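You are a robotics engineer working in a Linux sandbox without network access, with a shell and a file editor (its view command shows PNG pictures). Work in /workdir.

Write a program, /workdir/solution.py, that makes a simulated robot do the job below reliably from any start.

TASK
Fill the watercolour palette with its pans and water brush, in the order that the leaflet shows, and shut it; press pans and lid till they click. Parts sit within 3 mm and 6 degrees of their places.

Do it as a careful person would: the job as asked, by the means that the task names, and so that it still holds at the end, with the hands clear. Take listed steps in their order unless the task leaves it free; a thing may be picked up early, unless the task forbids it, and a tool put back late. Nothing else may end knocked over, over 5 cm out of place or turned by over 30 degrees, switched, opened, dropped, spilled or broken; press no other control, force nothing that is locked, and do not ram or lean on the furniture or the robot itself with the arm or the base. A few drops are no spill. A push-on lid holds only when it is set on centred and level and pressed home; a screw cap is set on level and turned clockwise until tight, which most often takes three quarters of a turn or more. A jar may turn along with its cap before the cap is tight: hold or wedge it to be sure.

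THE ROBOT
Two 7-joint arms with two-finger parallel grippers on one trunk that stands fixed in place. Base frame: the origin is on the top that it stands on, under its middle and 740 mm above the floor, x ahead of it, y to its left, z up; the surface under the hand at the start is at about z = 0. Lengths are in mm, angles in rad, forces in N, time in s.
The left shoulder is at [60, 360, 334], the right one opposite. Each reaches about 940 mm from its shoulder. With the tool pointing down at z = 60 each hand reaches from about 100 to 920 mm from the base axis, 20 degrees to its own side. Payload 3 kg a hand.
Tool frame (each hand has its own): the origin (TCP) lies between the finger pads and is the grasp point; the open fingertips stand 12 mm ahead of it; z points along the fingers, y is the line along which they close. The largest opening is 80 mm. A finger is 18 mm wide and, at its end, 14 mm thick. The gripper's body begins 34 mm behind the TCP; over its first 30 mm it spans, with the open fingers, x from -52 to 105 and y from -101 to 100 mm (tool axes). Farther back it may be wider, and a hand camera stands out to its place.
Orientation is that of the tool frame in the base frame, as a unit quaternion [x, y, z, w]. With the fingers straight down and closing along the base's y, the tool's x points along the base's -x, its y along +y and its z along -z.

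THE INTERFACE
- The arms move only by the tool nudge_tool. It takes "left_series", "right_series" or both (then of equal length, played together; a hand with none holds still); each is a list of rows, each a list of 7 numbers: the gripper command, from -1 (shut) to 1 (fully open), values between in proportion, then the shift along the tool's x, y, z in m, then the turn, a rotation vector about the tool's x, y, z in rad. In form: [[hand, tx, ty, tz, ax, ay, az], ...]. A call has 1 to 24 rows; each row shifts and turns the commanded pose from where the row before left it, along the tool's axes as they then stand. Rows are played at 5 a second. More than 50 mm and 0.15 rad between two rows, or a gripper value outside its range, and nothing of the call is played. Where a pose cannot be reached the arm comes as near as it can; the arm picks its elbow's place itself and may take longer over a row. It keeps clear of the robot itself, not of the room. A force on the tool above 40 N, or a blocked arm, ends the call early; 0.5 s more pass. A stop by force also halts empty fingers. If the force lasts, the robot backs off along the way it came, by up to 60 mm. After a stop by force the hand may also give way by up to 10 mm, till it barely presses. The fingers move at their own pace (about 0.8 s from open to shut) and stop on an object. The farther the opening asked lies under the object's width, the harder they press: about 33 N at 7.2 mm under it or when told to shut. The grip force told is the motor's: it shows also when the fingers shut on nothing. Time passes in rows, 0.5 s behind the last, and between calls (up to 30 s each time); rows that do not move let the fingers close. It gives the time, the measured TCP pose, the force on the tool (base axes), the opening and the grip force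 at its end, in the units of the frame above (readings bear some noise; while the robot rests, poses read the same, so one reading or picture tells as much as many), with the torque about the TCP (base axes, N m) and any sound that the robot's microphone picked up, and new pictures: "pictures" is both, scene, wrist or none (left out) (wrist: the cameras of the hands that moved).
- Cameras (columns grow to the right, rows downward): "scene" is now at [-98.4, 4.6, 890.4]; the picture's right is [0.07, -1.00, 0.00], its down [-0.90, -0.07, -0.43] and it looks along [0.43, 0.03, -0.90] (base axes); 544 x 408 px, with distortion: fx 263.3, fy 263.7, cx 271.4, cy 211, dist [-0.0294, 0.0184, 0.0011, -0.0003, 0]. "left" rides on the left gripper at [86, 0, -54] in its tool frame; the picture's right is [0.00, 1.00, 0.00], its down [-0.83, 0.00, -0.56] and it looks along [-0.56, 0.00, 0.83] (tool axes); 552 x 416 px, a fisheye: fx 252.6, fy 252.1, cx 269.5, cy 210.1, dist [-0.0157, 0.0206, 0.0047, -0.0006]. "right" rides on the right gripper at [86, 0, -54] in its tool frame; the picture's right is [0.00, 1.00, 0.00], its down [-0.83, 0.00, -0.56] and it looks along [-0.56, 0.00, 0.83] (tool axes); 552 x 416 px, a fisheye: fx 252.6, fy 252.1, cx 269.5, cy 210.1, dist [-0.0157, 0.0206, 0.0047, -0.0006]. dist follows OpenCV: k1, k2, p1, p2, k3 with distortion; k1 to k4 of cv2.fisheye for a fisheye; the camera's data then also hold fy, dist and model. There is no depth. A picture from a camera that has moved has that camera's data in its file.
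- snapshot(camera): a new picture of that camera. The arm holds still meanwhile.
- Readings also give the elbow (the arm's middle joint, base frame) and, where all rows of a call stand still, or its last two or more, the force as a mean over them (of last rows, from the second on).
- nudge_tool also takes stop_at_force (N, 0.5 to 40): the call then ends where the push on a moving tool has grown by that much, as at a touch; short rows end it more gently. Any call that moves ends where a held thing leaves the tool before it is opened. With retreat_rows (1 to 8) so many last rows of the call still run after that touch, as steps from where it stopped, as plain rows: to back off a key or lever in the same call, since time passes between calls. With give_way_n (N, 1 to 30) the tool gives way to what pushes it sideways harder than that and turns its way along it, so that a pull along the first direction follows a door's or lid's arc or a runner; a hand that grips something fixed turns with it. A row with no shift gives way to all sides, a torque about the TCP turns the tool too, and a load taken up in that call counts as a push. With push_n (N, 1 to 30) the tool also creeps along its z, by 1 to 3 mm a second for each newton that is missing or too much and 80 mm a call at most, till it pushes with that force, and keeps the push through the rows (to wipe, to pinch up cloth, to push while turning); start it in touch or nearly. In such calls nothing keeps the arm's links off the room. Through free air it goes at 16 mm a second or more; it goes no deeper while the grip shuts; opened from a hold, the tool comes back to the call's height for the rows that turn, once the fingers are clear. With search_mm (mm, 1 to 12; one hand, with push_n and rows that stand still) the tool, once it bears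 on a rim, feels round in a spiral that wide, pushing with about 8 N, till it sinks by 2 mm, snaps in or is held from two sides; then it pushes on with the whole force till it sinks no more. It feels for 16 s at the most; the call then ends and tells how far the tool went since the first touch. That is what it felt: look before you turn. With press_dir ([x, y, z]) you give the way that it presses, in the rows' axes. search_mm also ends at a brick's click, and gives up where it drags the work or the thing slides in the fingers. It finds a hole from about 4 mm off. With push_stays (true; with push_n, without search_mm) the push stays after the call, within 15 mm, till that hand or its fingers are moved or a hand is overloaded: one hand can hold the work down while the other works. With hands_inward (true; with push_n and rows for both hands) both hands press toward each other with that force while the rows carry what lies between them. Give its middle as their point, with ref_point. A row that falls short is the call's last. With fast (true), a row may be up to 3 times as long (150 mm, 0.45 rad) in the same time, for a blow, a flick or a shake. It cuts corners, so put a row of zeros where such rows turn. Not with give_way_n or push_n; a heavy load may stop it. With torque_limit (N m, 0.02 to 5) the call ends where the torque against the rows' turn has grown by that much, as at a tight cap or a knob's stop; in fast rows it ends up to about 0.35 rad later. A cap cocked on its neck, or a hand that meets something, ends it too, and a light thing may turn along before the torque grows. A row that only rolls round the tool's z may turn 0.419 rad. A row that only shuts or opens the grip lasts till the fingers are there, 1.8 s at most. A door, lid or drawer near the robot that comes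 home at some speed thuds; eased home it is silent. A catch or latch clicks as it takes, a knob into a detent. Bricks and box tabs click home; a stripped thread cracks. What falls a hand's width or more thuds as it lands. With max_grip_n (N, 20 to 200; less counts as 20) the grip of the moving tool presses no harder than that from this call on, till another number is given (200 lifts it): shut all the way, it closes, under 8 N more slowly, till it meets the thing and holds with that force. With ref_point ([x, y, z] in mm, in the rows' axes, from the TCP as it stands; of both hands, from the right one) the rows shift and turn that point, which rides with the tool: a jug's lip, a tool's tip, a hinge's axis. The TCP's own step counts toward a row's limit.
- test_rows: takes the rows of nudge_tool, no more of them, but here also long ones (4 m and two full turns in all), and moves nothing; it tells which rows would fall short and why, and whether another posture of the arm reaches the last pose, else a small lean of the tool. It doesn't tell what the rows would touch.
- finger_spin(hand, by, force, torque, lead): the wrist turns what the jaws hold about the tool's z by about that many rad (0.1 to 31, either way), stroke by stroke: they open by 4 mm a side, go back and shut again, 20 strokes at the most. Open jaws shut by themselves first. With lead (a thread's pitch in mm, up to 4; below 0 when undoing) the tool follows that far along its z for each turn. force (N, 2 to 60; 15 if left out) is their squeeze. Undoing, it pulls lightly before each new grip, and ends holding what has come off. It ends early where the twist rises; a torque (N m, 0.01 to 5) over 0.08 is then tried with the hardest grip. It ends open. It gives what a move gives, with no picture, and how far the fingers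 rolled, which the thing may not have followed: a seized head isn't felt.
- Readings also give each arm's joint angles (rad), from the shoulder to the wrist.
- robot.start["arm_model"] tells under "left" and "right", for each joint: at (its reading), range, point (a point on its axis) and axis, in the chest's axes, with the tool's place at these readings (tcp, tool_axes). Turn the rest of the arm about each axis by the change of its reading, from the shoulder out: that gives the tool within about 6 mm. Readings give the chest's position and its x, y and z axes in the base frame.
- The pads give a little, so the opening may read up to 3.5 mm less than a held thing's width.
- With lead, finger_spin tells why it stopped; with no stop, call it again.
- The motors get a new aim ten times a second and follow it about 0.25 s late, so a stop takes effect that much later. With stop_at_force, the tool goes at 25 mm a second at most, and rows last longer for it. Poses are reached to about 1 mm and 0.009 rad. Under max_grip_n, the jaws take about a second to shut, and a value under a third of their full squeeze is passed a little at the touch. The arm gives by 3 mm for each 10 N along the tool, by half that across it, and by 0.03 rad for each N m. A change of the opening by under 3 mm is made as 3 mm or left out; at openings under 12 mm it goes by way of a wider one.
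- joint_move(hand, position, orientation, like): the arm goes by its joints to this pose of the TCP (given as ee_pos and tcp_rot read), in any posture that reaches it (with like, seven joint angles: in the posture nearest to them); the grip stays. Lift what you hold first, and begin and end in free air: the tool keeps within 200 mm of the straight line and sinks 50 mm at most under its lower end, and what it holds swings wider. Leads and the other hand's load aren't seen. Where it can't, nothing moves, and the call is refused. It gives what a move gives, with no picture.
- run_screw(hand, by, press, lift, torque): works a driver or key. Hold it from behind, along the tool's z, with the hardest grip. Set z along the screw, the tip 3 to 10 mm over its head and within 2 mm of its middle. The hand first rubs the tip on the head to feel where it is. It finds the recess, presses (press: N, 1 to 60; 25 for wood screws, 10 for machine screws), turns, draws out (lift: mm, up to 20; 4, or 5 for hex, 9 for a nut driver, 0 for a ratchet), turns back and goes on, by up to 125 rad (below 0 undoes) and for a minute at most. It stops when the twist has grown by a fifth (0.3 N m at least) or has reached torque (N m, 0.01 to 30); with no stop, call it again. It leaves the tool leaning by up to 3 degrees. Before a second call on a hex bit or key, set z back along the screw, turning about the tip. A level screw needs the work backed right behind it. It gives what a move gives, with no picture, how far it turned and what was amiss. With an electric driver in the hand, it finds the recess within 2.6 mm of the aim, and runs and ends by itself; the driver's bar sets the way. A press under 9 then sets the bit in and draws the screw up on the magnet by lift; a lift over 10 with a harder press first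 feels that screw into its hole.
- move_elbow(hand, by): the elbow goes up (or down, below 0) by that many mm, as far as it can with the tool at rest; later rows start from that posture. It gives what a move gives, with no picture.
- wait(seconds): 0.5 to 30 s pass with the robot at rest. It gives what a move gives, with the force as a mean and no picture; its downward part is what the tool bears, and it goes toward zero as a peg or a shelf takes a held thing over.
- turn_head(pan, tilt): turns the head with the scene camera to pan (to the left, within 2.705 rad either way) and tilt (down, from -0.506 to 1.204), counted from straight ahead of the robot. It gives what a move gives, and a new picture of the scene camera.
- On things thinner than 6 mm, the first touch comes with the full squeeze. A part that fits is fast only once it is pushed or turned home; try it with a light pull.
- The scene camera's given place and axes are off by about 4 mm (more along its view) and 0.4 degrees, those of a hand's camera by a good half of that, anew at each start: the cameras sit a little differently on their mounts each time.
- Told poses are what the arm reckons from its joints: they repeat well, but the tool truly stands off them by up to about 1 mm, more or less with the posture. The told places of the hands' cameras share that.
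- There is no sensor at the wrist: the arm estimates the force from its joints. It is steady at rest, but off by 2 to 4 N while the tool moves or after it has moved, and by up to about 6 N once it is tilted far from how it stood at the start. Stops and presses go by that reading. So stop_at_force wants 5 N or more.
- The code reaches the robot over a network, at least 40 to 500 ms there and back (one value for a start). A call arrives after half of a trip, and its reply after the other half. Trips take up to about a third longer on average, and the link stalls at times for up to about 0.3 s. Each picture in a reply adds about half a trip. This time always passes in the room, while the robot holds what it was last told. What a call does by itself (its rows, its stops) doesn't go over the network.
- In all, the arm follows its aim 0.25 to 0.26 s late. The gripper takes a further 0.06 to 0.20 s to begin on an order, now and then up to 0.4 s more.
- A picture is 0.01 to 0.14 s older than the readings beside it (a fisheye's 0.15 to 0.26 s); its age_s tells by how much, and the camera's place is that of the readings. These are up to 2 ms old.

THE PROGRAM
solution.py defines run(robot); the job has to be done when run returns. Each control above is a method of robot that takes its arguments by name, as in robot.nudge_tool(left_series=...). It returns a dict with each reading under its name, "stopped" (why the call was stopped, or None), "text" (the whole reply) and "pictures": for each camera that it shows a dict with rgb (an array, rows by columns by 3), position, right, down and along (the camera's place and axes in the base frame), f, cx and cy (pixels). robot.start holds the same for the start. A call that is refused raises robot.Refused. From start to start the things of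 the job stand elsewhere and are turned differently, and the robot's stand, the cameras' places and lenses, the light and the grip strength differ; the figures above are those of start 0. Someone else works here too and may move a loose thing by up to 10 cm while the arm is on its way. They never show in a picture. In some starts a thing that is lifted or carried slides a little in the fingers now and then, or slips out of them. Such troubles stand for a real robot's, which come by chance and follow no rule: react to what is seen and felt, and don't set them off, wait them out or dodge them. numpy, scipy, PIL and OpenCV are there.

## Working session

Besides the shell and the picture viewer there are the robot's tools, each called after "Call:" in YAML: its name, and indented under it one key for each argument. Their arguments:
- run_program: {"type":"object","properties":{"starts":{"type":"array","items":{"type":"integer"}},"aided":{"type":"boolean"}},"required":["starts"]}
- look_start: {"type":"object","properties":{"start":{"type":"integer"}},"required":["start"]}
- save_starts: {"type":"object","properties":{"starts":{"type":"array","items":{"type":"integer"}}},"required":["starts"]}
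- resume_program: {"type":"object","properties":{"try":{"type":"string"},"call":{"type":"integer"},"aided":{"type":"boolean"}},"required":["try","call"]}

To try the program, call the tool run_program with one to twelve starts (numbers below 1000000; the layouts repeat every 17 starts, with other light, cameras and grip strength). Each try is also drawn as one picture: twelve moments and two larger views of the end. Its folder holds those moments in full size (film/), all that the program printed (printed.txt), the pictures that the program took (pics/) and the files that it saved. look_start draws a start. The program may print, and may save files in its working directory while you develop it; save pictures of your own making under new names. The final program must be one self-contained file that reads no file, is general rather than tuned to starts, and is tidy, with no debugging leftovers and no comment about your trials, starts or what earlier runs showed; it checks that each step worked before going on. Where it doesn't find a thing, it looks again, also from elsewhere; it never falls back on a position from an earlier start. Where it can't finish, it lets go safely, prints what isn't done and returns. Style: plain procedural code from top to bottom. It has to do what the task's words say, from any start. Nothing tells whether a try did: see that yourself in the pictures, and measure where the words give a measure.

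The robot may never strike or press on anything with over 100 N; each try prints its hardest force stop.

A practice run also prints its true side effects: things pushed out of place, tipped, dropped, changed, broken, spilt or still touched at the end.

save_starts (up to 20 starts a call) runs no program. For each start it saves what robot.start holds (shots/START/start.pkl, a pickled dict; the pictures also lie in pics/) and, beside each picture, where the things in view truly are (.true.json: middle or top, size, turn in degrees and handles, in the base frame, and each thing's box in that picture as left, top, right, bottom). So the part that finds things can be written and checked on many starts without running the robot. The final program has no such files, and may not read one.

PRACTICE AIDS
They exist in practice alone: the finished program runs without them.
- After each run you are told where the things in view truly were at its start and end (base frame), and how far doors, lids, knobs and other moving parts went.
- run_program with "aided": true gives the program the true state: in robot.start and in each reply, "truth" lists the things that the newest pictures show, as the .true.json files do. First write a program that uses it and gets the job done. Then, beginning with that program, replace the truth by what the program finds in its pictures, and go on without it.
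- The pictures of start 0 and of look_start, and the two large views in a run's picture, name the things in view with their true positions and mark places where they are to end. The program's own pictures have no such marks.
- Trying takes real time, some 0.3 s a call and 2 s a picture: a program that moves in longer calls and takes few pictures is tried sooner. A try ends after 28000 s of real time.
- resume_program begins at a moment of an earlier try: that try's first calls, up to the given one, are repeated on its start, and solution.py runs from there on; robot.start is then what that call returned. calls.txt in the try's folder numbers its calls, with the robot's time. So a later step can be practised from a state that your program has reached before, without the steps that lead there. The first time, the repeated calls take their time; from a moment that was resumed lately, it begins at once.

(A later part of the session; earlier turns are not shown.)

```bash
cd /workdir/dev; ls; wc -l parts/*; cat build.sh; cat parts/70_steps.py
```

```text
base.py
brief.py
build.sh
bx.sh
calls.py
collect.py
dims.py
dims2.py
e1.py
e2.py
e3.py
e4.py
ed.py
exp_brush.py
exp_lid.py
exp_pal.py
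exp_pan.py
exp_pull.py
exp_rest.py
exp_settle.py
gate.py
geo.py
hk.sh
hooks.py
kin.py
lib.py
parts
parts_v014
parts_v021
parts_v025
parts_v035
parts_v040
rec.py
rl.py
sm.py
t1.py
t10.py
t11.py
t12.py
t13.py
t14.py
t15.py
t16.py
t17.py
t18.py
t19.py
t2.py
t20.py
t21.py
t22.py
t23.py
t24.py
t25.py
t26.py
t27.py
t28.py
t29.py
t3.py
t30.py
t31.py
t32.py
t33.py
t34.py
t35.py
t36.py
t37.py
t38.py
t39.py
t4.py
t40.py
t41.py
t42.py
t43.py
t44.py
t5.py
t6.py
t7.py
t8.py
t9.py
tr.sh
view.py
   48 parts/00_head.py
   64 parts/10_geo.py
  164 parts/20_cam.py
  101 parts/30_models.py
  367 parts/40_find.py
  216 parts/50_move.py
  168 parts/60_plan.py
  455 parts/70_steps.py
 1583 total
#!/bin/bash
cd /workdir/dev
if [ "$1" = final ]; then cat parts/*.py | grep -v '# dev$' > ../solution.py; else cat parts/*.py brief.py rec.py > ../solution.py; fi
python -m py_compile ../solution.py; wc -l ../solution.py


# ---------------------------------------------------------------- looking round

def missing(job):
    return [name for name, T in job.places.items() if T is None]


def survey(job):
    """Looks over the table and at the leaflet from above the near edge, and finds what shows from there."""
    use_arm(job, RIGHT, afresh=True)
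    views = []
    for y in (0, 170, 340):
        if job.board is None or y > job.board[1, 3] - 300:
            travel(job, np.array([300.0, y, 220, 0, 0, 0]))
            views.append(look(job))
    if job.board is None:
        job.board = find_board(job, views)
    if job.hues is None:
        job.leaflet, job.hues, job.barrel_first = study_leaflet(job, views)
    for name, before in list(job.places.items()):
        if refit(job, views, name) and name == 'palette':
            job.places[name] = before
    return views


def study_leaflet(job, views):
    """Faces the leaflet from one place after another till two pictures agree on what it asks for."""
    views = list(views)
    for (x, tilt), y in product(((350, -0.5), (380, -0.35)), (-120, -180, -70, -150, -10, -240)):
        way = route(job, np.array([x, job.board[1, 3] + y, 180, 0, tilt, 0]))
        if way is None:
            continue
        move(job, way)
        views.append(look(job))
        leaflet = find_leaflet(views[:3] + views[3:][-1:])
        readings = [read_leaflet(view, leaflet) for view in views] if leaflet is not None else []
        readings = [reading for reading in readings if reading is not None]
        for (hues, barrel), (other_hues, other_barrel) in zip(readings, readings[1:]):
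            if barrel == other_barrel and np.abs(wrap(hues - other_hues)).max() < 0.12:
                print('leaflet', len(views), brief(leaflet), np.degrees(hues).round(), barrel)  # dev
                return find_leaflet(views), dict(zip(PANS, hues + wrap(other_hues - hues) / 2)), barrel
    raise RuntimeError('the leaflet could not be read')


def search(job, wanted, near=None):
    """Surveys the table, then goes to where the camera sees most of the places and sides not seen yet, first of
    all near the given spot, till the wanted things show."""
    views, frames, weights = job.views + survey(job), [], []
    for x, y in product(np.arange(-180, 181, 40), np.arange(-280, 281, 40)):
        outside = np.array([abs(x), abs(y)]) - BOARD[:2] / 2
        frames.append(job.board @ frame((x, y, 9)))
        weights.append(1 if outside.max() < 30 else 0.2)
        for yaw in np.arange(4) * np.pi / 2:
            frames.append(job.board @ frame((x, y, 9), turn([0, 0, yaw]) @ turn([0, np.pi / 2, 0])))
            fell_off = 0 < outside.max() < 30 and (outside > 0) * np.sign([x, y]) @ [np.cos(yaw), np.sin(yaw)] > 0.5
            weights.append(2 if fell_off else 0.1 * (outside.max() < 30))
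    frames, weights = np.array(frames), np.array(weights)
    if near is not None:
        weights *= 1 + 30 * np.exp(-((frames[:, :2, 3] - near) ** 2).sum(axis=1) / 70 ** 2)
    for view in views:
        weights[paint_area(view, frames) > 150] *= 0.05
    lookouts = []
    for x, y, yaw in product(np.arange(-200, 161, 60), np.arange(-300, 301, 75), np.arange(8) * np.pi / 4):
        tool = frame(apply(job.board, (x, y, 125)), turn([0, 0, yaw]) @ DOWN)
        if room(job, tool, hand_points(OPEN)) > 15:
            view = dict(moved_view(job.view, tool @ np.linalg.inv(job.view['tool'])), tool=tool, opening=OPEN)
            lookouts += [(arm, tool, paint_area(view, frames) > 150)
                         for arm in (RIGHT, LEFT) if strain(arm, tool) < 0.3]
    for _ in range(30):
        if not set(wanted) & set(missing(job)):
            return
        gains = [weights[seen].sum() * (1 if arm is job.arm else 0.6) for arm, _, seen in lookouts]
        arm, tool, seen = lookouts.pop(int(np.argmax(gains)))
        use_arm(job, arm)
        job.opening = OPEN
        way = route(job, pose_for(arm, tool))
        print('lookout', arm.hand, np.round(pose_for(arm, tool), 1), round(max(gains), 1), way is not None)  # dev
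        if way is not None:
            move(job, way)
            weights[seen] *= 0.15
            views.append(look(job))
            for name in missing(job):
                refit(job, views[-1 if name in PANS else -3:], name)
            for name in [name for name in missing(job) if name in PANS and name in wanted][:1]:
                job.places[name] = find_bare_pan(job, views, name)


# ---------------------------------------------------------------- handling things

def approach(job, name):
    """Chooses arm and grip, and brings the open hand over the thing. Returns the grip."""
    def alike(a, b):
        return b is not None and np.abs((a - b) / [3, 3, 9, 0.05, 0.05, 0.05]).max() < 1

    plans = pick_plans(job, name)
    while plans:
        _, arm, pose, opening, grip, home = min(plans, key=lambda plan: plan[0] + 0.5 * (plan[1] is not job.arm))
        use_arm(job, arm)
        job.opening = opening
        if not route(job, backed(pose, 65), [pose]):
            plans = [plan for plan in plans if plan[1] is not arm or not alike(pose, plan[2])]
        elif home is not None and not can_reach_home(job, home):
            plans = [plan for plan in plans if plan[1] is not arm or not alike(home, plan[5])]
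        else:
            print('plan', name, arm.hand, round(_, 2), np.round(pose, 2), opening, None if home is None else np.round(home, 2))  # dev
            if name == 'lid' and home is not None:
                travel(job, lifted(home, 30))
                if not refit(job, [look(job)], 'palette'):
                    raise RuntimeError('the palette has been moved')
            job.tried.append(tool_frame(pose)[:3, 1])
            travel(job, backed(pose, 65))
            return grip
    raise RuntimeError(f'there is no way to take {name}')


def can_reach_home(job, pose):
    """Whether the arm reaches a pose at the palette, with some room to spare towards its feet."""
    return route(job, lifted(pose, 30), [pose, pose - [3, 0, 0, 0, 0, 0]]) is not None


def pick_up(job, name):
    """Takes a thing and lifts it. False if it no longer lay as it had been seen, and nothing was touched.
    A pan that turns its paint away may not show on the white table: once found a second time, it is felt for."""
    grip, views = approach(job, name), []
    roll = np.linalg.inv(job.places[name]) @ tool_frame(job.pose) @ frame((0, 0, 65)) @ grip
    for back in (25, 0):
        before = job.places[name]
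        views.append(look(job))
        unmoved = refit(job, views, name)
        job.views = (job.views[-3:] if unmoved else []) + views[-1:]
        if unmoved and len(job.views) > len(views):
            unmoved = refit(job, job.views, name)
        averted = name in PANS and paint_area(views[-1], before[None])[0] < 60
        if averted and job.places[name] is None and len(job.tried) > 1:
            job.places[name] = before
        elif not unmoved:
            return False
        tool = job.places[name] @ roll @ np.linalg.inv(grip)
        pose = pose_for(job.arm, tool)
        if (np.abs(pose[3:] - job.pose[3:]).max() > 0.3 or strain(job.arm, tool) == np.inf
                or room(job, tool, hand_points(job.opening), obstacles(job, name)) < 0.5):
            return False
        aim(job, backed(pose, back), **({} if back else {'stop_at_force': 12}))
    job.views = []
    set_fingers(job, 0)
    if width(job) < 0.7 * SIZES[name].min():
        raise RuntimeError(f'the fingers missed {name}')
    job.held, job.source, job.clicked = name, job.places[name] @ roll, False
    job.grip = np.linalg.inv(measured(job)) @ job.source
    job.grip[1, 3] = 0
    squared = abs(grip[1, 0]) > 0.99 and abs(width(job) + 1 - SIZES[name][0]) < 1.5
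    if squared:
        job.grip[:3, :3] = turn(np.cross(job.grip[:3, 0] * np.sign(job.grip[1, 0]), [0, 1, 0])) @ job.grip[:3, :3]
    job.sure = name == 'brush' or squared and lies_square(job, name)
    print('   held', name, width(job), job.sure, brief(np.linalg.inv(job.grip)))  # dev
    job.places[name] = None
    lift_hand(job)
    return True


def lift_hand(job, height=TRAVEL_HEIGHT):
    move(job, [lifted(job.pose, 8), raised(lifted(job.pose, 8), loaded_points(job), height)])


def let_go(job, slack=9):
    """Opens the fingers a little where they are, and lifts the hand clear."""
    job.held = None
    set_fingers(job, min(OPEN, width(job) + slack))
    lift_hand(job, TRAVEL_HEIGHT + 15)


def put_down(job):
    """Sets the held thing down where it can be taken afresh. A spot where it meets something stays barred."""
    name = job.held
    for pose in ways_down(job):
        way = route(job, raised(pose, loaded_points(job)), [pose])
        if way is not None:
            print('down', name, np.round(pose, 2))  # dev
            move(job, way)
            job.barred.append(apply(tool_frame(pose), job.grip[:3, 3]))
            move(job, [lifted(pose, 9)], stop_at_force=15)
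            job.barred.pop()
            with suppress(RuntimeError):
                aim(job, pose, stop_at_force=8)
            T = measured(job) @ job.grip
            let_go(job)
            axis = 2 if T[2, 2] > 0.7 else np.abs(T[2, :3]).argmax()
            job.places[name] = frame(T[:3, 3], turn(-tilt_to(T[:3, axis] * np.sign(T[2, axis]))) @ T[:3, :3])
            refit(job, [look(job)], name)
            return
    raise RuntimeError(f'there is no place to set {name} down')


def watch(job, height=None):
    """Measures the palette and the held thing in one picture. Like the thing, its home is taken to lie on its
    line of sight at the height that is known, so that the camera's errors cancel."""
    view, home = look(job), frame(HOMES[job.held])
    fit_grip(job, view, height)
    if job.held != 'lid':
        if not refit(job, [view], 'palette'):
            raise RuntimeError('the palette has been moved')
        seen = job.places['palette'] @ home
        seen = along_sight(seen, view['eye'], PALETTE_Z + home[2, 3] - seen[2, 3])
        job.places['palette'] = seen @ np.linalg.inv(home)


def press(job):
    """Pushes down, a third harder each time, till something clicks or the force is firm; then eases off.
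    The hand gives way to the side meanwhile, so as not to drag the palette."""
    start, first = job.pose, force(job)
    with suppress(RuntimeError):
        for _ in range(16):
            if job.clicked or force(job)[2] > 28:
                break
            depth = max(1.2, (measured(job)[2, 3] - job.pose[2]) / 3)
            move(job, [job.pose + np.r_[0.12 * (force(job) - first)[:2], -depth, 0, 0, 0]])
            print('   press', job.reading[job.arm.hand + '_ee_pos'], force(job), job.clicked)  # dev
        move(job, [0.3 * job.pose + 0.7 * np.r_[start[:2], measured(job)[2, 3], start[3:]]])


def sink_in(job, seat):
    """Lowers the pan, and feels about till it sinks past the rim of its well."""
    name = job.held
    offsets = [(0, 0, 0), (0, 0, 0), (0, 1, 0), (0, -1, 0), (0.8, 0, 0), (-0.8, 0, 0), (0, 0, 0.012), (0, 0, -0.012),
               (0, 2, 0), (0, -2, 0), *product((1.1, -1.1), (1.1, -1.1), (0,))]
    for x, y, yaw in offsets:
        pose = home_pose(job, job.arm, name, job.grip, seat @ level(x, y, 0, yaw))
        for gap in (RIM + 3.5, RIM + 1.8, RIM - 3.3):
            aim(job, lifted(pose, gap))
        gap = measured(job)[2, 3] - pose[2]
        print('   sink', (x, y, yaw), np.round(pose_for(job.arm, measured(job)) - pose, 3), job.reading[job.arm.hand + '_force'])  # dev
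        if job.clicked or gap < RIM - 1.1:
            return
        watch(job, PALETTE_Z + HOMES[name][2] + RIM)
        move(job, [lifted(job.pose, gap - RIM + 9)])
        if not fits_well(name, job.grip):
            break
    raise RuntimeError(f'{name} did not sink into its well')


def hook_on(job, seat):
    """Lowers the lid aslant, with one corner beyond the palette's. Its end wall, and then its side wall, each
    nudge the palette into line before the opposite wall comes down."""
    ways = []
    for x, y in product((1, -1), repeat=2):
        corner = LID / 2 * [x, y, -1]
        steps = (((2.5, 3.2, 11), 1, 1), ((2.5, 3.2, 1), 1, 1), ((2.5, -2, 1), 1, 1), ((2.5, -2.4, 2), 0, 1),
                 ((-1.9, -2.2, 2), 0, 1), ((-2.2, -2, 2), 0, 0))
        slants = [frame(corner + np.multiply(shift, (x, y, 1)), turn([-0.045 * y * pitch, 0.11 * x * roll, 0]))
                  for shift, pitch, roll in steps]
        ways.append([home_pose(job, job.arm, 'lid', job.grip, seat @ T @ frame(-corner)) for T in slants])
    for way in sorted(ways, key=lambda way: max(strain(job.arm, tool_frame(pose)) for pose in way)):
        if reaches(job, way):
            for pose in way[:1] + way:
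                aim(job, pose)
                print('   hook', np.round(pose - way[-1], 2), np.round(pose_for(job.arm, measured(job)) - pose, 3), force(job))  # dev
            job.places['palette'][:2, 3] = (measured(job) @ job.grip)[:2, 3]
            return
    raise RuntimeError('the arm cannot set the lid on')


def take_home(job):
    """Carries the held thing to the palette and leaves it there. False if this grip or arm won't do."""
    name = job.held
    if not (job.sure and ways_home(job, job.arm, name, job.grip)):
        return False
    fit_grip(job, look(job))
    for _, pose, seat in ways_home(job, job.arm, name, job.grip):
        way = route(job, raised(pose, loaded_points(job)), [pose])
        if way is not None:
            break
    else:
        return False
    move(job, way)
    for gap in {'brush': (12, 2, 0), 'lid': (21, 15)}.get(name, (10, 7)):
        watch(job)
        if not fits_well(name, job.grip):
            return False
        aim(job, lifted(home_pose(job, job.arm, name, job.grip, seat), gap), stop_at_force=15)
    if name != 'brush':
        (hook_on if name == 'lid' else sink_in)(job, seat)
        press(job)
    let_go(job, 7 if name == 'brush' else 9)
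    job.places[name] = job.places['palette'] @ level(*HOMES[name], heading(seat))
    return True


def misfit(job, name):
    """A thing's frame in that of its home."""
    return np.linalg.inv(job.places['palette'] @ frame(HOMES[name])) @ job.places[name]


def lies_home(job, name):
    """Whether a thing lies over its place. The brush may still have to be drawn along its trough."""
    T = misfit(job, name)
    along = T[0, 0] * (1 if job.barrel_first else -1) if name == 'brush' else abs(T[0, 0])
    return (np.abs(T[:3, 3]) < (3, 25 if name == 'brush' else 3, 5.5)).all() and along > 0.997 and T[2, 2] > 0.97


def inspect(job, name, pose):
    """Looks from above a home pose whether a thing lies over its place."""
    job.opening = OPEN
    travel(job, lifted(pose, 35))
    views = [look(job)]
    return (name == 'lid' or refit(job, views, 'palette')) and refit(job, views, name) and lies_home(job, name)


def tips_on(job, name, tilt, yaw):
    """The tool's frame, so turned to the palette, in which the shut fingertips touch the top of a thing at home."""
    top = HOMES[name] + SIZES[name] * UP / 2
    seen = job.places['palette'] @ frame(top, turn([*tilt, 0]) @ turn([0, 0, yaw]) @ DOWN)
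    fingers = hand_points(0) @ seen[:3, :3].T
    tips = fingers[fingers[:, 2] < fingers[:, 2].min() + 0.5].mean(axis=0)
    return frame(-tips) @ along_sight(seen, job.view['eye'], PALETTE_Z + top[2] - seen[2, 3])


def touch(job, name, tilts, yaws, depth, step):
    """Aims the shut fingertips so far below the top of a thing at home, with the hand as upright as lets the arm
    go on by the step. Tells how far above that top they come to stand."""
    def cost(arm, tool):
        pose = pose_for(arm, tool)
        return arm is not job.arm, 10 * np.hypot(*pose[3:5]) + abs(pose[5] - job.pose[5])

    tools = [tips_on(job, name, tilt, yaw) for tilt, yaw in product(tilts, yaws)]
    boxes = obstacles(job, name, 'palette')
    for arm, tool in sorted(product((RIGHT, LEFT), tools), key=lambda option: cost(*option)):
        if strain(arm, tool) < 0.7 and room(job, tool, hand_points(0), boxes) > (5 if name == 'brush' else 1.6):
            use_arm(job, arm)
            job.opening, pose = 0, pose_for(arm, tool)
            if route(job, lifted(pose, 25), [lifted(pose, -depth), lifted(pose, -depth) + np.r_[step, 0, 0, 0]]):
                break
    else:
        raise RuntimeError(f'the fingertips cannot reach {name}')
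    set_fingers(job, 0)
    travel(job, lifted(pose, 25))
    aim(job, lifted(pose, 9))
    with suppress(RuntimeError):
        aim(job, lifted(pose, -depth), stop_at_force=15)
    print('   fingertips', arm.hand, np.round(pose, 2), measured(job)[2, 3] - pose[2], force(job))  # dev
    return measured(job)[2, 3] - pose[2]


def draw_brush(job, distance):
    """Draws the brush along its trough, under a light push of the fingertips' edge."""
    step = distance * job.places['palette'][:3, 1]
    touch(job, 'brush', product((0,), (0.3, -0.3, 0.6, -0.6)), (0, np.pi), 2.2, step)
    move(job, [job.pose + np.r_[step, 0, 0, 0]])
    lift_hand(job)


def centre_brush(job, pose):
    """Brings the brush to the middle of its trough, looking from above its home pose. True once it lies there."""
    for leeway in (1.8, 1.8, 2.2, 2.6, 2.8):
        stray = misfit(job, 'brush')[1, 3]
        if abs(stray) < leeway:
            return True
        draw_brush(job, -stray)
        if not inspect(job, 'brush', pose):
            break
    return False


def settle(job, name):
    """Looks whether a thing lies in its place. A pan or the lid that has not clicked is pressed with the
    fingertips, and is home if it then clicks or already lies as deep as it goes."""
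    for _, arm, pose in sorted(best_ways_home(job, name), key=lambda way: way[1] is not job.arm):
        use_arm(job, arm)
        job.opening = OPEN
        if route(job, lifted(pose, 35)):
            break
    else:
        raise RuntimeError(f'the hand cannot reach the place of {name}')
    if not inspect(job, name, pose):
        return False
    print('   sits', name, brief(misfit(job, name)))  # dev
    if name == 'brush':
        return centre_brush(job, pose)
    if job.clicked:
        return True
    tilts = np.vstack([tilt * np.eye(2) for tilt in np.arange(-0.8, 0.9, 0.2)])
    gap = touch(job, name, tilts, np.arange(4) * np.pi / 2, 1.5, -10 * UP)
    if gap < 2.8:
        press(job)
    lift_hand(job)
    return job.clicked or abs(gap) < 1


def lower(job):
    """Lowers the held thing where it is, till it touches."""
    move(job, [lifted(job.pose, -apply(measured(job), loaded_points(job))[:, 2].min())], stop_at_force=8)


def recover(job):
    """After a mishap: sets down what the hand still holds, unless that has clicked home, and lifts the hand."""
    for step in (lift_hand, put_down, put_down, lower):
        with suppress(RuntimeError):
            if job.held and not job.clicked:
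                step(job)
    with suppress(RuntimeError):
        let_go(job)


def bring_home(job, name):
    """Takes one thing to its place, by way of the board where it needs another grip or arm."""
    job.tried, job.barred, job.regrips, job.clicked, unsettled = [], [], 0, False, False
    for _ in range(24):
        thing = name
        try:
            if {name, 'palette'} & set(missing(job)):
                search(job, [name, 'palette'], job.pose[:2])
            if {name, 'palette'} & set(missing(job)):
                break
            if lies_home(job, name) and not unsettled:
                unsettled = not settle(job, name)
                if unsettled:
                    continue
                del job.places[name]
                job.done.append(name)
                print('DONE', name, job.reading['t'])  # dev
                return
            thing, unsettled = hindrance(job, name) or name, False
            if pick_up(job, thing) and (thing != name or not take_home(job)):
                put_down(job)
                job.tried, job.regrips = [], job.regrips + 1
        except (RuntimeError, job.robot.Refused) as trouble:
            print(f'{thing}: {trouble}; looking again')
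            recover(job)
            job.places[thing] = job.places[name] = None
    raise RuntimeError(f'{name} could not be brought home')


# ---------------------------------------------------------------- the job

def run(robot):
    job = SimpleNamespace(robot=robot, reading=robot.start, arm=RIGHT, opening=OPEN, mounts={}, drift=np.zeros(3),
                          clicked=False, leaflet=None, board=None, hues=None, rests=[], held=None, done=[],
                          places=dict.fromkeys(['palette', 'lid', 'brush', *PANS]))
    try:
        take_over(job, RIGHT)
        move(job, [np.r_[350, job.pose[1:]]])
        take_over(job, LEFT)
        search(job, list(job.places))
        if job.places['brush'] is not None:
            job.rests = [(job.places['brush'] @ frame((0, y, -9.5)), REST) for y in (REST_Y, -REST_Y)]
        for name in ORDER:
            bring_home(job, name)
    except (RuntimeError, robot.Refused) as trouble:
        print(f'Stopped: {trouble}')
    with suppress(RuntimeError, robot.Refused):
        if job.held:
            recover(job)
        lift_hand(job, 2 * TRAVEL_HEIGHT)
    left = [name for name in ORDER if name not in job.done]
    print('Not done: ' + ', '.join(left) if left else 'The palette is filled and shut.')
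```

```bash
cd /workdir/dev; cat parts/00_head.py parts/40_find.py
```

```text
"""Fills a pocket watercolour palette in the order of its leaflet, lays the brush in and shuts the lid.

Lengths are in mm and angles in rad. A thing's frame has its origin in its middle, z up, and x along the
line on which the fingers close when they set it in place. A hand's pose is [x, y, z, tilt about x, tilt
about y, yaw], with all angles zero when the fingers point down and close along the base's y. A grip is
the frame of a held thing in the tool's frame. A step that goes wrong raises RuntimeError.
"""
from contextlib import suppress
from functools import lru_cache, partial
from itertools import islice, product
from types import SimpleNamespace

import cv2
import numpy as np
from scipy.optimize import minimize
from scipy.spatial.transform import Rotation

UP = np.array([0.0, 0.0, 1.0])
DOWN = np.diag([-1.0, 1.0, -1.0])

# The parts of the kit, and where they sit in the palette.
PAN, PAINT = np.array([30.0, 19.0, 12.0]), np.array([13.68, 8.2, 5.7])
BRUSH, COLLAR = np.array([12.0, 166.0, 12.0]), (-34.8, -17.3)
REST, REST_Y = np.array([26.0, 10.0, 17.0]), 38.0
LID, BOARD = np.array([60.0, 188.0, 20.0]), np.array([250.0, 460.0, 6.0])
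PALETTE, PALETTE_Z = np.array([60.0, 188.0, 10.0]), 11.0
PALETTE_STEPS = (((27.0, 91.0), 5.0), ((28.8, 93.7), 1.8), ((28.2, 93.7), -5.0))
WELL, WELL_X, WELL_YS, RIM = (30.7, 19.7), 7.8, 25.0 * np.arange(3, -4, -1), 4.0
TROUGH, TROUGH_X = (13.0, 171.6), -17.0
PANS = [f'pan {k + 1}' for k in range(len(WELL_YS))]
ORDER = PANS + ['brush', 'lid']
SIZES = {**dict.fromkeys(PANS, PAN), 'brush': BRUSH, 'lid': LID, 'palette': PALETTE}
HOMES = {**{name: (WELL_X, y, 7.0) for name, y in zip(PANS, WELL_YS)}, 'brush': (TROUGH_X, 0, 7.0), 'lid': (0, 0, 8.0)}

# Weights for red, green and blue that bring out the parts' colours.
GOLD, SLATE = np.array([0.74, 0.21, -0.95]), np.array([-0.9, 0.0, 0.9])
TEAL, GREY = np.array([-1.0, 0.4, 0.6]), np.ones(3) / 3

# Each arm has the middle of its yaw's range, a lane (x, least y, greatest y) along which it turns freely,
# and a posture in which it is parked.
RIGHT = SimpleNamespace(hand='right', side=-1, yaw=0.785, lane=(330, -150, 340), posture=[0.7, 0, 0, 1.9, 0, 1.2, 0.7])
LEFT = SimpleNamespace(hand='left', side=1, yaw=-0.785, lane=(385, -100, 800),
                       posture=[0, -0.5, -1.05, 2.55, -0.55, 0.95, -0.75])
SHOULDER, FOOT_RADIUS = np.array([60.0, 360.0, 334.0]), 99.0
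UPPER_ARM, FOREARM, WRIST_OFFSET, HAND_LENGTH = 326.6, 392.8, 88.0, 207.0
PAD = (8.75, 9.8, -5.0, 9.8)
CAMERA_PLACE, CAMERA_AXES = (86.0, 0.0, -54.0), np.array([[0, 1, 0], [-0.8269, 0, -0.5623], [-0.5623, 0, 0.8269]])
OPEN, TRAVEL_HEIGHT, LEANS = 80.0, 40.0, np.radians(np.arange(-22.5, 53, 7.5))


# ---------------------------------------------------------------- finding things

def hue_mask(rgb, hue, within, least):
    c = chroma(rgb)
    return (np.abs(wrap(np.angle(c) - hue)) < within) & (np.abs(c) > least)


def leaflet_frame(x, yaw, lean, y=200.0):
    """The leaflet's face: x runs up it from its foot and z stands out towards the robot."""
    return frame((x, y, 0), turn([0, 0, yaw]) @ turn([0, lean - np.pi / 2, 0]))


def before_leaflet(leaflet, points):
    return (points - leaflet[:3, 3]) @ leaflet[:3, 2]


def find_leaflet(views):
    """The upright plane on which the print agrees best between the pictures."""
    prints = []
    for view in views:
        v, u = np.mgrid[:view['rgb'].shape[0]:4, :view['rgb'].shape[1]:4]
        free = visible(view, view['eye'] + 300 * sight_lines(view, np.c_[u.ravel(), v.ravel()]), margin=4.0)
        free = cv2.resize(free.reshape(u.shape).astype(np.float32), view['rgb'].shape[1::-1])
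        light = np.log(view['rgb'] + 15)
        prints.append((cv2.GaussianBlur(light, (0, 0), 1.5) - cv2.GaussianBlur(light, (0, 0), 7)) * free[..., None])

    def disagreement(plane, step):
        grid = plane_grid(leaflet_frame(*plane), np.arange(25, 220, step), np.arange(-420, 480, step))
        seen = np.array([sample(image, project(view, grid)).ravel() for view, image in zip(views, prints)])
        products = seen @ seen.T
        return 1 - (products.sum() / np.trace(products) - 1) / (len(views) - 1)

    best = min(product(np.arange(380, 680, 10.0), (-0.16, -0.08, 0, 0.08, 0.16), (0.45,)),
               key=lambda plane: disagreement(plane, 8.0))
    simplex = np.array(best) + np.vstack([np.zeros(3), np.diag([6, 0.04, 0.08])])
    result = minimize(disagreement, best, args=(4.0,), method='Nelder-Mead',
                      options=dict(initial_simplex=simplex, xatol=0.1, fatol=1e-4, maxfev=120))
    return leaflet_frame(*result.x) if result.fun < 0.8 else None


def read_leaflet(view, leaflet):
    """From the leaflet's view from above: the hues in the order of the wells, and whether the brush's barrel
    lies at the first well's end. None unless this picture shows the whole of that view."""
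    rgb, seen = rectify(view, plane_grid(leaflet, np.arange(280, 10, -1.0), np.arange(500, -450, -1.0)))
    colours = chroma(rgb)
    inked = cv2.morphologyEx(((np.abs(colours) > 0.2) & seen).astype(np.uint8), cv2.MORPH_CLOSE, np.ones((3, 3)))
    for outline in cv2.findContours(inked, cv2.RETR_EXTERNAL, cv2.CHAIN_APPROX_SIMPLE)[0]:
        u, v, w, h = cv2.boundingRect(outline)
        if not (w > 80 and 0.85 < w / h * PALETTE[0] / PALETTE[1] < 1.15 and cv2.contourArea(outline) > 0.83 * w * h
                and seen[max(v - 2, 0):v + h + 2, max(u - 2, 0):u + w + 2].all()):
            continue
        panel = cv2.resize(rgb[v:v + h, u:u + w], (int(PALETTE[1]), int(PALETTE[0])))
        for picture in (panel, panel[::-1, ::-1]):

            def patch(x, y, rows, columns):
                row, column = int(PALETTE[0] / 2 - x), int(PALETTE[1] / 2 - y)
                return chroma(picture[row - rows:row + rows, column - columns:column + columns].mean(axis=(0, 1)))

            swatches = np.array([patch(WELL_X, y, 7, 4) for y in WELL_YS])
            apart = np.abs(np.angle(swatches[:, None] / swatches)) + np.eye(len(swatches))
            if np.abs(swatches).min() > 0.25 and apart.min() > 0.17:
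                return np.angle(swatches), abs(patch(TROUGH_X, 60, 3, 15)) > abs(patch(TROUGH_X, -60, 3, 15))
    return None


def in_work_area(job, points):
    if job.board is None:
        return True
    return (box_distance(points, job.board, BOARD) < 130) & (before_leaflet(job.leaflet, points) > 0)


def search_shape(job, views, z, feature, parts, turns, count=1):
    """Where a pattern of rectangles (x, y, size, value) matches a feature of the things at height z, as far as
    they have more of it than the board."""
    xs, ys = np.arange(-40, 720, 2.0), np.arange(-320, 820, 2.0)
    grid = plane_grid(frame((0, 0, z)), xs, ys)
    total, weight = np.zeros(grid.shape[:2]), np.full(grid.shape[:2], 1e-3)
    for view in views:
        rgb, seen = rectify(view, grid)
        value, near = 1.0 * feature(rgb, seen), seen * (300 / np.linalg.norm(grid - view['eye'], axis=2)) ** 3
        ground = [] if job.board is None else value[seen & (box_distance(grid, job.board, BOARD + 99 * UP) < 0)]
        total, weight = total + np.maximum(value - (np.median(ground) if len(ground) else 0), 0) * near, weight + near
    half = int(max(np.hypot(abs(x) + size[0] / 2, abs(y) + size[1] / 2) for x, y, size, _ in parts) / 2) + 1
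    image = np.pad((total / weight * in_work_area(job, grid)).astype(np.float32), half)
    a, b = np.meshgrid(*[2.0 * np.arange(-half, half + 1)] * 2, indexing='ij')
    found = []
    for yaw in turns:
        pattern = np.zeros(a.shape, np.float32)
        for x, y, size, value in parts:
            pattern[(np.abs(a * np.cos(yaw) + b * np.sin(yaw) - x) < size[0] / 2)
                    & (np.abs(b * np.cos(yaw) - a * np.sin(yaw) - y) < size[1] / 2)] = value
        pattern[pattern < 0] *= pattern[pattern > 0].sum() / -pattern[pattern < 0].sum()
        match = cv2.matchTemplate(image, pattern / pattern[pattern > 0].sum(), cv2.TM_CCORR)
        i, j = np.unravel_index(match.argmax(), match.shape)
        found.append((match[i, j], xs[i], ys[j], yaw))
    return sorted(found, reverse=True)[:count]


def find_board(job, views):
    def dark(rgb, seen):
        return rgb.max(axis=2) < 0.7 * np.percentile(rgb.max(axis=2)[seen], 80)

    match, x, y, yaw = search_shape(job, views, BOARD[2], dark, [(0, 0, BOARD[:2] + 40, -1), (0, 0, BOARD[:2], 1)],
                                    np.radians(np.arange(-90, 90, 3)))[0]
    if match < 0.3:
        raise RuntimeError('the board was not found')
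    return fit_outline(views, level(x, y, BOARD[2] / 2, yaw), lambda eye: rectangle(BOARD / 2 - UP, -GREY, 8.0),
                       [8, 8, 0.1, 0.001, 0.001, 0.05], (10, 5, 3))[0]


def palette_guesses(job, views):
    parts = [(0, 0, PALETTE[:2] + 12, -1), (0, 0, PALETTE[:2] - 3, 1), (TROUGH_X, 0, TROUGH, -1)]
    parts += [(WELL_X, y, WELL, -1) for y in WELL_YS]
    found = search_shape(job, views, 15, lambda rgb, seen: hue_mask(rgb, 0.74, 0.2, 0.35), parts,
                         np.radians(np.arange(-180, 180, 4)), 4)
    return [level(x, y, PALETTE_Z, yaw) for _, x, y, yaw in found
            if box_distance((x, y, BOARD[2] / 2), job.board, BOARD) < 10]


def lid_guesses(job, views):
    """Where the lid's colour shows and, once it may have come to lie on the palette, places all over that."""
    def slate(rgb, seen):
        c = chroma(cv2.GaussianBlur(rgb, (0, 0), 1)) * np.exp(2.5j)
        return np.clip(c.real - np.abs(c.imag), 0, 0.25) * 4

    found = search_shape(job, views, 20, slate, [(0, 0, LID[:2] + 26, -1), (0, 0, LID[:2] + 2, 1)],
                         np.radians(np.arange(-90, 90, 4)), 3)
    guesses = [level(x, y, z, yaw) for match, x, y, yaw in found for z in (16, 26) if match > 0.08]
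    if 'brush' in job.done:
        for x, y, yaw in product(range(-45, 46, 15), range(-28, 29, 14), (0, 0.17, -0.17)):
            slant = turn([0, 0, yaw]) @ turn([0, 0.26 * np.sign(x), 0])
            guesses.append(job.places['palette'] @ frame((x, y, 15 if x else 11), slant))
    return guesses


def brush_guesses(job, views):
    """Where the barrel's colour shows: at the height of the rests and, once these are known, of the board and lid."""
    barrel = BRUSH[1] / 2 - COLLAR[1]
    return [level(x, y, z, yaw + half) @ frame((0, -COLLAR[1] - barrel / 2, 0))
            for z in ((12, 24, 31) if job.rests else (24,))
            for _, x, y, yaw in search_shape(job, views, z + 1, lambda rgb, seen: hue_mask(rgb, -3.0, 0.3, 0.3),
                                             [(0, 0, (30, barrel + 20), -1), (0, 0, (12, barrel), 1)],
                                             np.radians(np.arange(-90, 90, 3)))
            for half in (0, np.pi)]


def paint_points(frames, points):
    return np.einsum('nij,kj->nki', frames[:, :3, :3], points) + frames[:, None, :3, 3]


def paint_area(view, frames):
    """How many pixels the paint of pans in these frames would fill."""
    ray = view['eye'] - frames[:, :3, 3] - PAINT[2] * frames[:, :3, 2]
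    distance = np.linalg.norm(ray, axis=1)
    facing = (ray * frames[:, :3, 2]).sum(axis=1) / distance
    seen = visible(view, paint_points(frames, corners(2 * PAINT)[1::2])).all(axis=1)
    return 4 * PAINT[0] * PAINT[1] * facing * (view['f'] / distance) ** 2 * (seen & (facing > 0.15))


def paint_match(views, masks, frames):
    """For each frame of a pan: the share of its paint and of the paint's surround that the masks cover, and
    on how many pixels that was seen."""
    frames = np.array(frames)
    inside = paint_points(frames, np.array(list(product((-0.8, -0.4, 0, 0.4, 0.8), (-0.65, 0, 0.65), (1,)))) * PAINT)
    around = paint_points(frames, rectangle(PAINT + [2.5, 2.5, 0], GREY, 6.0)[:, :3])
    areas = np.array([paint_area(view, frames) for view in views])
    weights = np.sqrt(areas) / (np.sqrt(areas).sum(axis=0) + 1e-6)
    covered = [sum(w * sample(mask, project(view, points)).mean(axis=1) for view, mask, w in zip(views, masks, weights))
               for points in (inside, around)]
    return covered[0], covered[1], areas.sum(axis=0)


def paint_masks(views, hue):
    return [hue_mask(view['rgb'], hue, 0.2, 0.3).astype(np.float32) for view in views]


def floors(job, spot, margin=0.0):
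    """The heights at which a pan could stand within the margin of a spot."""
    heights = [0.0]
    for T, size, depths in ((job.board, BOARD, (0,)), (job.places.get('lid'), LID, (0,)),
                            (job.places['palette'], PALETTE, (0, 3.5) + (-8,) * bool(job.done))):
        outside = np.inf if T is None else box_distance(spot, T, [*size[:2], 200])
        if outside < margin:
            heights = heights * bool(outside > -margin) + [T[2, 3] + size[2] / 2 - depth for depth in depths]
    return heights


def pan_guesses(job, views, hue):
    """Frames of a pan, upright, on its side or leaning, that would explain patches of this hue."""
    masks, yaws = paint_masks(views, hue), np.radians(np.arange(0, 360, 15))
    stances = [[turn([0, 0, yaw]) @ turn(tip) for yaw in yaws for tip in tips]
               for tips in ([[0, 0, 0]], [[np.pi / 2, 0, 0], [0, np.pi / 2, 0]], [[0.45, 0, 0], [0, 0.3, 0]])]
    guesses = []
    for view, mask in zip(views, masks):
        _, _, stats, middles = cv2.connectedComponentsWithStats(mask.astype(np.uint8), connectivity=4)
        for pixels, middle in zip(stats[1:, cv2.CC_STAT_AREA], middles[1:]):
            if pixels < 25:
                continue
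            spot = on_height(view, middle, 17)
            full = 4 * PAINT[0] * PAINT[1] * (view['f'] / np.linalg.norm(spot - view['eye'])) ** 2
            if not (0.12 * full < pixels < 1.8 * full and in_work_area(job, spot)[0] and visible(view, spot)[0]):
                continue
            for rarity, turns in enumerate(stances):
                frames = [frame(place - PAINT[2] * R[:, 2], R) for floor in floors(job, spot[0], 20) for R in turns
                          for place in on_height(view, middle, floor + np.abs(R[2]) @ PAN / 2 + PAINT[2] * R[2, 2])]
                inside, around, seen = paint_match(views, masks, frames)
                merit = (inside - around) * np.minimum(seen / 300, 1) ** 0.25 - 0.05 * rarity
                guesses.append((merit.max(), frames[merit.argmax()]))
    return [T for merit, T in sorted(guesses, key=lambda guess: -guess[0])[:6] if merit > 0.4]


def foot(pan):
    points = apply(pan, corners(PAN))
    return points[points[:, 2] < points[:, 2].min() + 0.1].mean(axis=0)


def along_sight(T, eye, rise):
    """A frame moved along the line of sight till it lies so much higher."""
    return frame(T[:3, 3] + (eye - T[:3, 3]) * rise / (eye[2] - T[2, 3]), T[:3, :3])


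def propped(job, pan, name):
    """Whether there is something beside a leaning pan that it could lean on."""
    return any(T[2, 3] + size[2] / 2 > foot(pan)[2] + 2 and box_distance(apply(pan, corners(PAN)), T, size).min() < 8
               for T, size in obstacles(job, name))


def fit_pan(job, views, name, guess):
    """The best of the ways in which a pan near the guess could rest: on a face, or leaning on something."""
    hue, axis = job.hues[name], np.abs(guess[2, :3]).argmax()
    masks = paint_masks(views, hue)

    def fit(start, spread, reaches):
        return fit_outline(views, start, lambda eye: pan_edges(eye, hue, guess[2, :3]), spread, reaches)[:2]

    free = fit(guess, [5, 5, 2.5, 0.25, 0.25, 0.3], (3, 2, 1, 1))[0]
    eye = max(views, key=lambda view: paint_area(view, free[None])[0])['eye']
    flat = frame(free[:3, 3], turn(-tilt_to(free[:3, axis] * np.sign(free[2, axis]))) @ free[:3, :3])
    fits = [(guess, 0.0)]
    for start, spread in ((flat, [3, 3, 0.2, 0.003, 0.003, 0.2]), (free, [3, 3, 0.7, 0.1, 0.1, 0.2])):
        for floor in floors(job, foot(start), 9):
            T, share = fit(along_sight(start, eye, floor - foot(start)[2]), spread, (2.5, 1.5, 1, 1))
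            (inside,), (around,), (pixels,) = paint_match(views, masks, [T])
            merit = max((inside - around) * (0.6 + 0.4 * share), 0.6 * share * (inside > 0.8)) * (pixels > 60)
            if T[2, 2] < 0.5 and all(angle_between(view['eye'] - T[:3, 3], T[:3, 2]) > 1.0 for view in views):
                merit = max(merit, 0.6 * share)
            rarity = 0.03 * (T[2, 2] < 0.5) + 0.08 * (start is free) + 0.06 * (abs(floor - foot(guess)[2]) > 2)
            if floor in floors(job, foot(T), 6) and (start is flat or propped(job, T, name)):
                fits.append((T, merit - rarity))
    return max(fits, key=lambda fit: fit[1])


def fit_palette(job, views, guess):
    blockers = [(views[-1]['tool'] @ job.grip, SIZES[job.held])] if job.held else []
    T, share, hits = fit_outline(views, level(*guess[:2, 3], PALETTE_Z, heading(guess)),
                                 lambda eye: palette_edges(eye, job.done, job.hues), [6, 6, 2, 0.004, 0.004, 0.1],
                                 (4, 2, 1, 1), blockers=blockers)
    return T, (share - 0.15) * (hits > 35)


def fit_thing(job, views, name, guess):
    """The frame of a thing that lies near the guess, and how well the pictures bear it out, from 0 to 1.
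    The lid and the brush keep the height of the guess, and lie level, unless they clearly lie otherwise."""
    if name == 'palette':
        return fit_palette(job, views, guess)
    if name in PANS:
        return fit_pan(job, views, name, guess)
    model, faint, roll = (lid_edges, 0.025, 1) if name == 'lid' else (brush_edges, 0.06, 0.01)
    if angle_between(guess[:3, 2], UP) < 0.07:
        guess = level(*guess[:3, 3], heading(guess))
    kept, freed = (fit_outline(views, guess, model, [6, 6, z, tilt, tilt * roll, 0.1], (6, 4, 2, 1.2, 1.2), faint,
                               axes=guess[:3, :3]) for z, tilt in ((0.5, 0.003), (5, 0.15)))
    T, share, hits = freed if freed[1] > kept[1] + 0.15 else kept
    return T, share * (hits > 25)


def find_thing(job, views, name, least):
    """The frame of a thing that may lie anywhere in the pictures, or None if none is borne out this well."""
    if name in PANS:
        guesses, least = pan_guesses(job, views, job.hues[name]), 0.65
    else:
        guesses = {'palette': palette_guesses, 'lid': lid_guesses, 'brush': brush_guesses}[name](job, views)
    T, merit = max((fit_thing(job, views, name, guess) for guess in guesses), key=lambda fit: fit[1], default=(None, 0))
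    return T if merit > least else None


def bright_patch(light, size):
    """(contrast, row, column, yaw) of the patch of this size that is most clearly brighter than all its sides."""
    found = []
    for yaw in np.radians(np.arange(0, 180, 10)):
        R, steps = turn([0, 0, yaw])[:2, :2], []
        for axis, sign in product((0, 1), (1, -1)):
            out, run = sign * R[:, axis], R[:, 1 - axis] * (size[1 - axis] / 2 - 3)
            steps.append(sum(s * np.roll(light, -np.rint(out * (size[axis] / 2 - 2 * s) + k * run).astype(int), (0, 1))
                             for k in (-1, 0, 1) for s in (1, -1)))
        contrast = np.nan_to_num(np.min(steps, axis=0))
        found.append((contrast.max(), *np.unravel_index(contrast.argmax(), contrast.shape), yaw))
    return max(found)


def find_bare_pan(job, views, name):
    """The frame of a pan in the last picture that turns its paint away from all of them, or None. Where either
    way round would do, the paint is taken to face away from the board, as when a pan has tipped off it."""
    view, xs, fits = views[-1], np.arange(-220, 221.0), []
    v, u = np.mgrid[:view['rgb'].shape[0], :view['rgb'].shape[1]]
    ground = on_height(view, np.c_[u.ravel(), v.ravel()], 3)
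    free = visible(view, ground, [(T, size + 4) for T, size in obstacles(job, name)[:-1]]) & in_work_area(job, ground)
    free &= np.linalg.norm(ground - view['eye'], axis=1) < 340
    light = np.where(free.reshape(u.shape), np.log(view['rgb'].min(axis=2) + 10), np.nan).astype(np.float32)
    for floor, tip in product((0, BOARD[2]), ([np.pi, 0, 0], [np.pi / 2, 0, 0], [0, np.pi / 2, 0])):
        size = np.abs(turn(tip)) @ PAN
        grid = plane_grid(frame((*view['eye'][:2], floor + size[2])), xs, xs)
        _, row, column, yaw = bright_patch(cv2.GaussianBlur(sample(light, project(view, grid)), (3, 3), 1), 0.97 * size)
        for half in (0, np.pi):
            guess = frame(grid[row, column] - size[2] / 2 * UP, turn([0, 0, yaw + half]) @ turn(tip))
            T, merit = fit_pan(job, [view], name, guess)
            inward = box_distance(apply(T, UP), job.board, BOARD) < box_distance(T[:3, 3], job.board, BOARD) - 0.5
            unseen = sum(max(0, paint_area(other, T[None])[0] - 150) for other in views)
            fits.append((T, merit - 0.06 * (inward and T[2, 2] > -0.5) - unseen / 500))
    T, merit = max(fits, key=lambda fit: fit[1])
    print('   bare', round(merit, 2), brief(T))  # dev
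    return T if merit > 0.45 else None


def refit(job, views, name):
    """Updates a thing's place, and tells whether it still lay where it was last seen. A filled palette that
    does not show is under its lid, and keeps its place."""
    before = job.places[name]
    T, merit = (None, 0) if before is None else fit_thing(job, views, name, before)
    doubtful = merit < (0.4 if name in ('palette', 'brush') or job.clicked else 0.65)
    found = find_thing(job, views, name, max(0.4, merit + 0.05)) if doubtful else None
    T = found if found is not None or merit < 0.4 else T
    job.places[name] = before if T is None and name == 'palette' and 'brush' in job.done else T
    print('   refit', name, round(merit, 2), found is not None, brief(T))  # dev
    return T is not None and before is not None and np.linalg.norm(T[:3, 3] - before[:3, 3]) < 12


def fit_grip(job, view, height=None):
    """Updates where the held thing sits in the fingers. Its pitch changes only if the picture leaves no doubt.
    One picture tells little of a pan's height: unless that is given, a pan that shows much lower has slid down."""
    name, tool, pinch = job.held, view['tool'], np.linalg.inv(job.grip)[:3, 3] * [0, 1, 0]
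    before = tool @ job.grip
    if name in PANS:
        model, spread, faint = partial(held_pan_edges, hue=job.hues[name]), [0.05, 4, 0.1, 0.005, 0.001, 0.001], 0.05
    elif name == 'lid':
        model, spread, faint = lid_edges, [0.3, 0.5, 0.6, 0.01, 0.004, 0.02], 0.025
    else:
        model, spread, faint = brush_edges, [0.3, 0.3, 0.25, 0.05, 0.001, 0.02], 0.06
    fits = []
    for shift, pitch in product((0, -5, 5), (0, -0.05, 0.05, -0.12, 0.12, -0.25, 0.25, -0.45, 0.45)):
        guess = before @ frame(pinch, turn([pitch, 0, 0])) @ frame((0, shift, 0))
        T, share, hits = fit_outline([view], guess, lambda eye: model(eye + pinch) - np.r_[pinch, np.zeros(9)], spread,
                                     (3, 2, 1, 1), faint, axes=before[:3, :3], margin=0.0)
        rarity = (0.035 if name == 'brush' else 0.02) * abs(shift) + 0.2 * (pitch != 0) + 0.2 * abs(pitch)
        fits.append((share - rarity, T @ frame(-pinch), share, hits))
    _, T, share, hits = max(fits, key=lambda fit: fit[0])
    nearer, ray = (T[:3, 3] - before[:3, 3]) @ tool[:3, 0], view['eye'] - T[:3, 3]
    if height is not None:
        T = along_sight(T, view['eye'], height - T[2, 3])
    elif name in PANS and nearer > 1.3:
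        T = along_sight(T, view['eye'], -nearer * ray[2] / (ray @ tool[:3, 0]))
    print('   grip', name, round(share, 2), hits, brief(np.linalg.inv(tool @ job.grip) @ T))  # dev
    if share < (0.5 if name in PANS else 0.33) or hits < 20:
        raise RuntimeError(f'{name} does not show where it was gripped')
    job.grip = np.linalg.inv(tool) @ T
```

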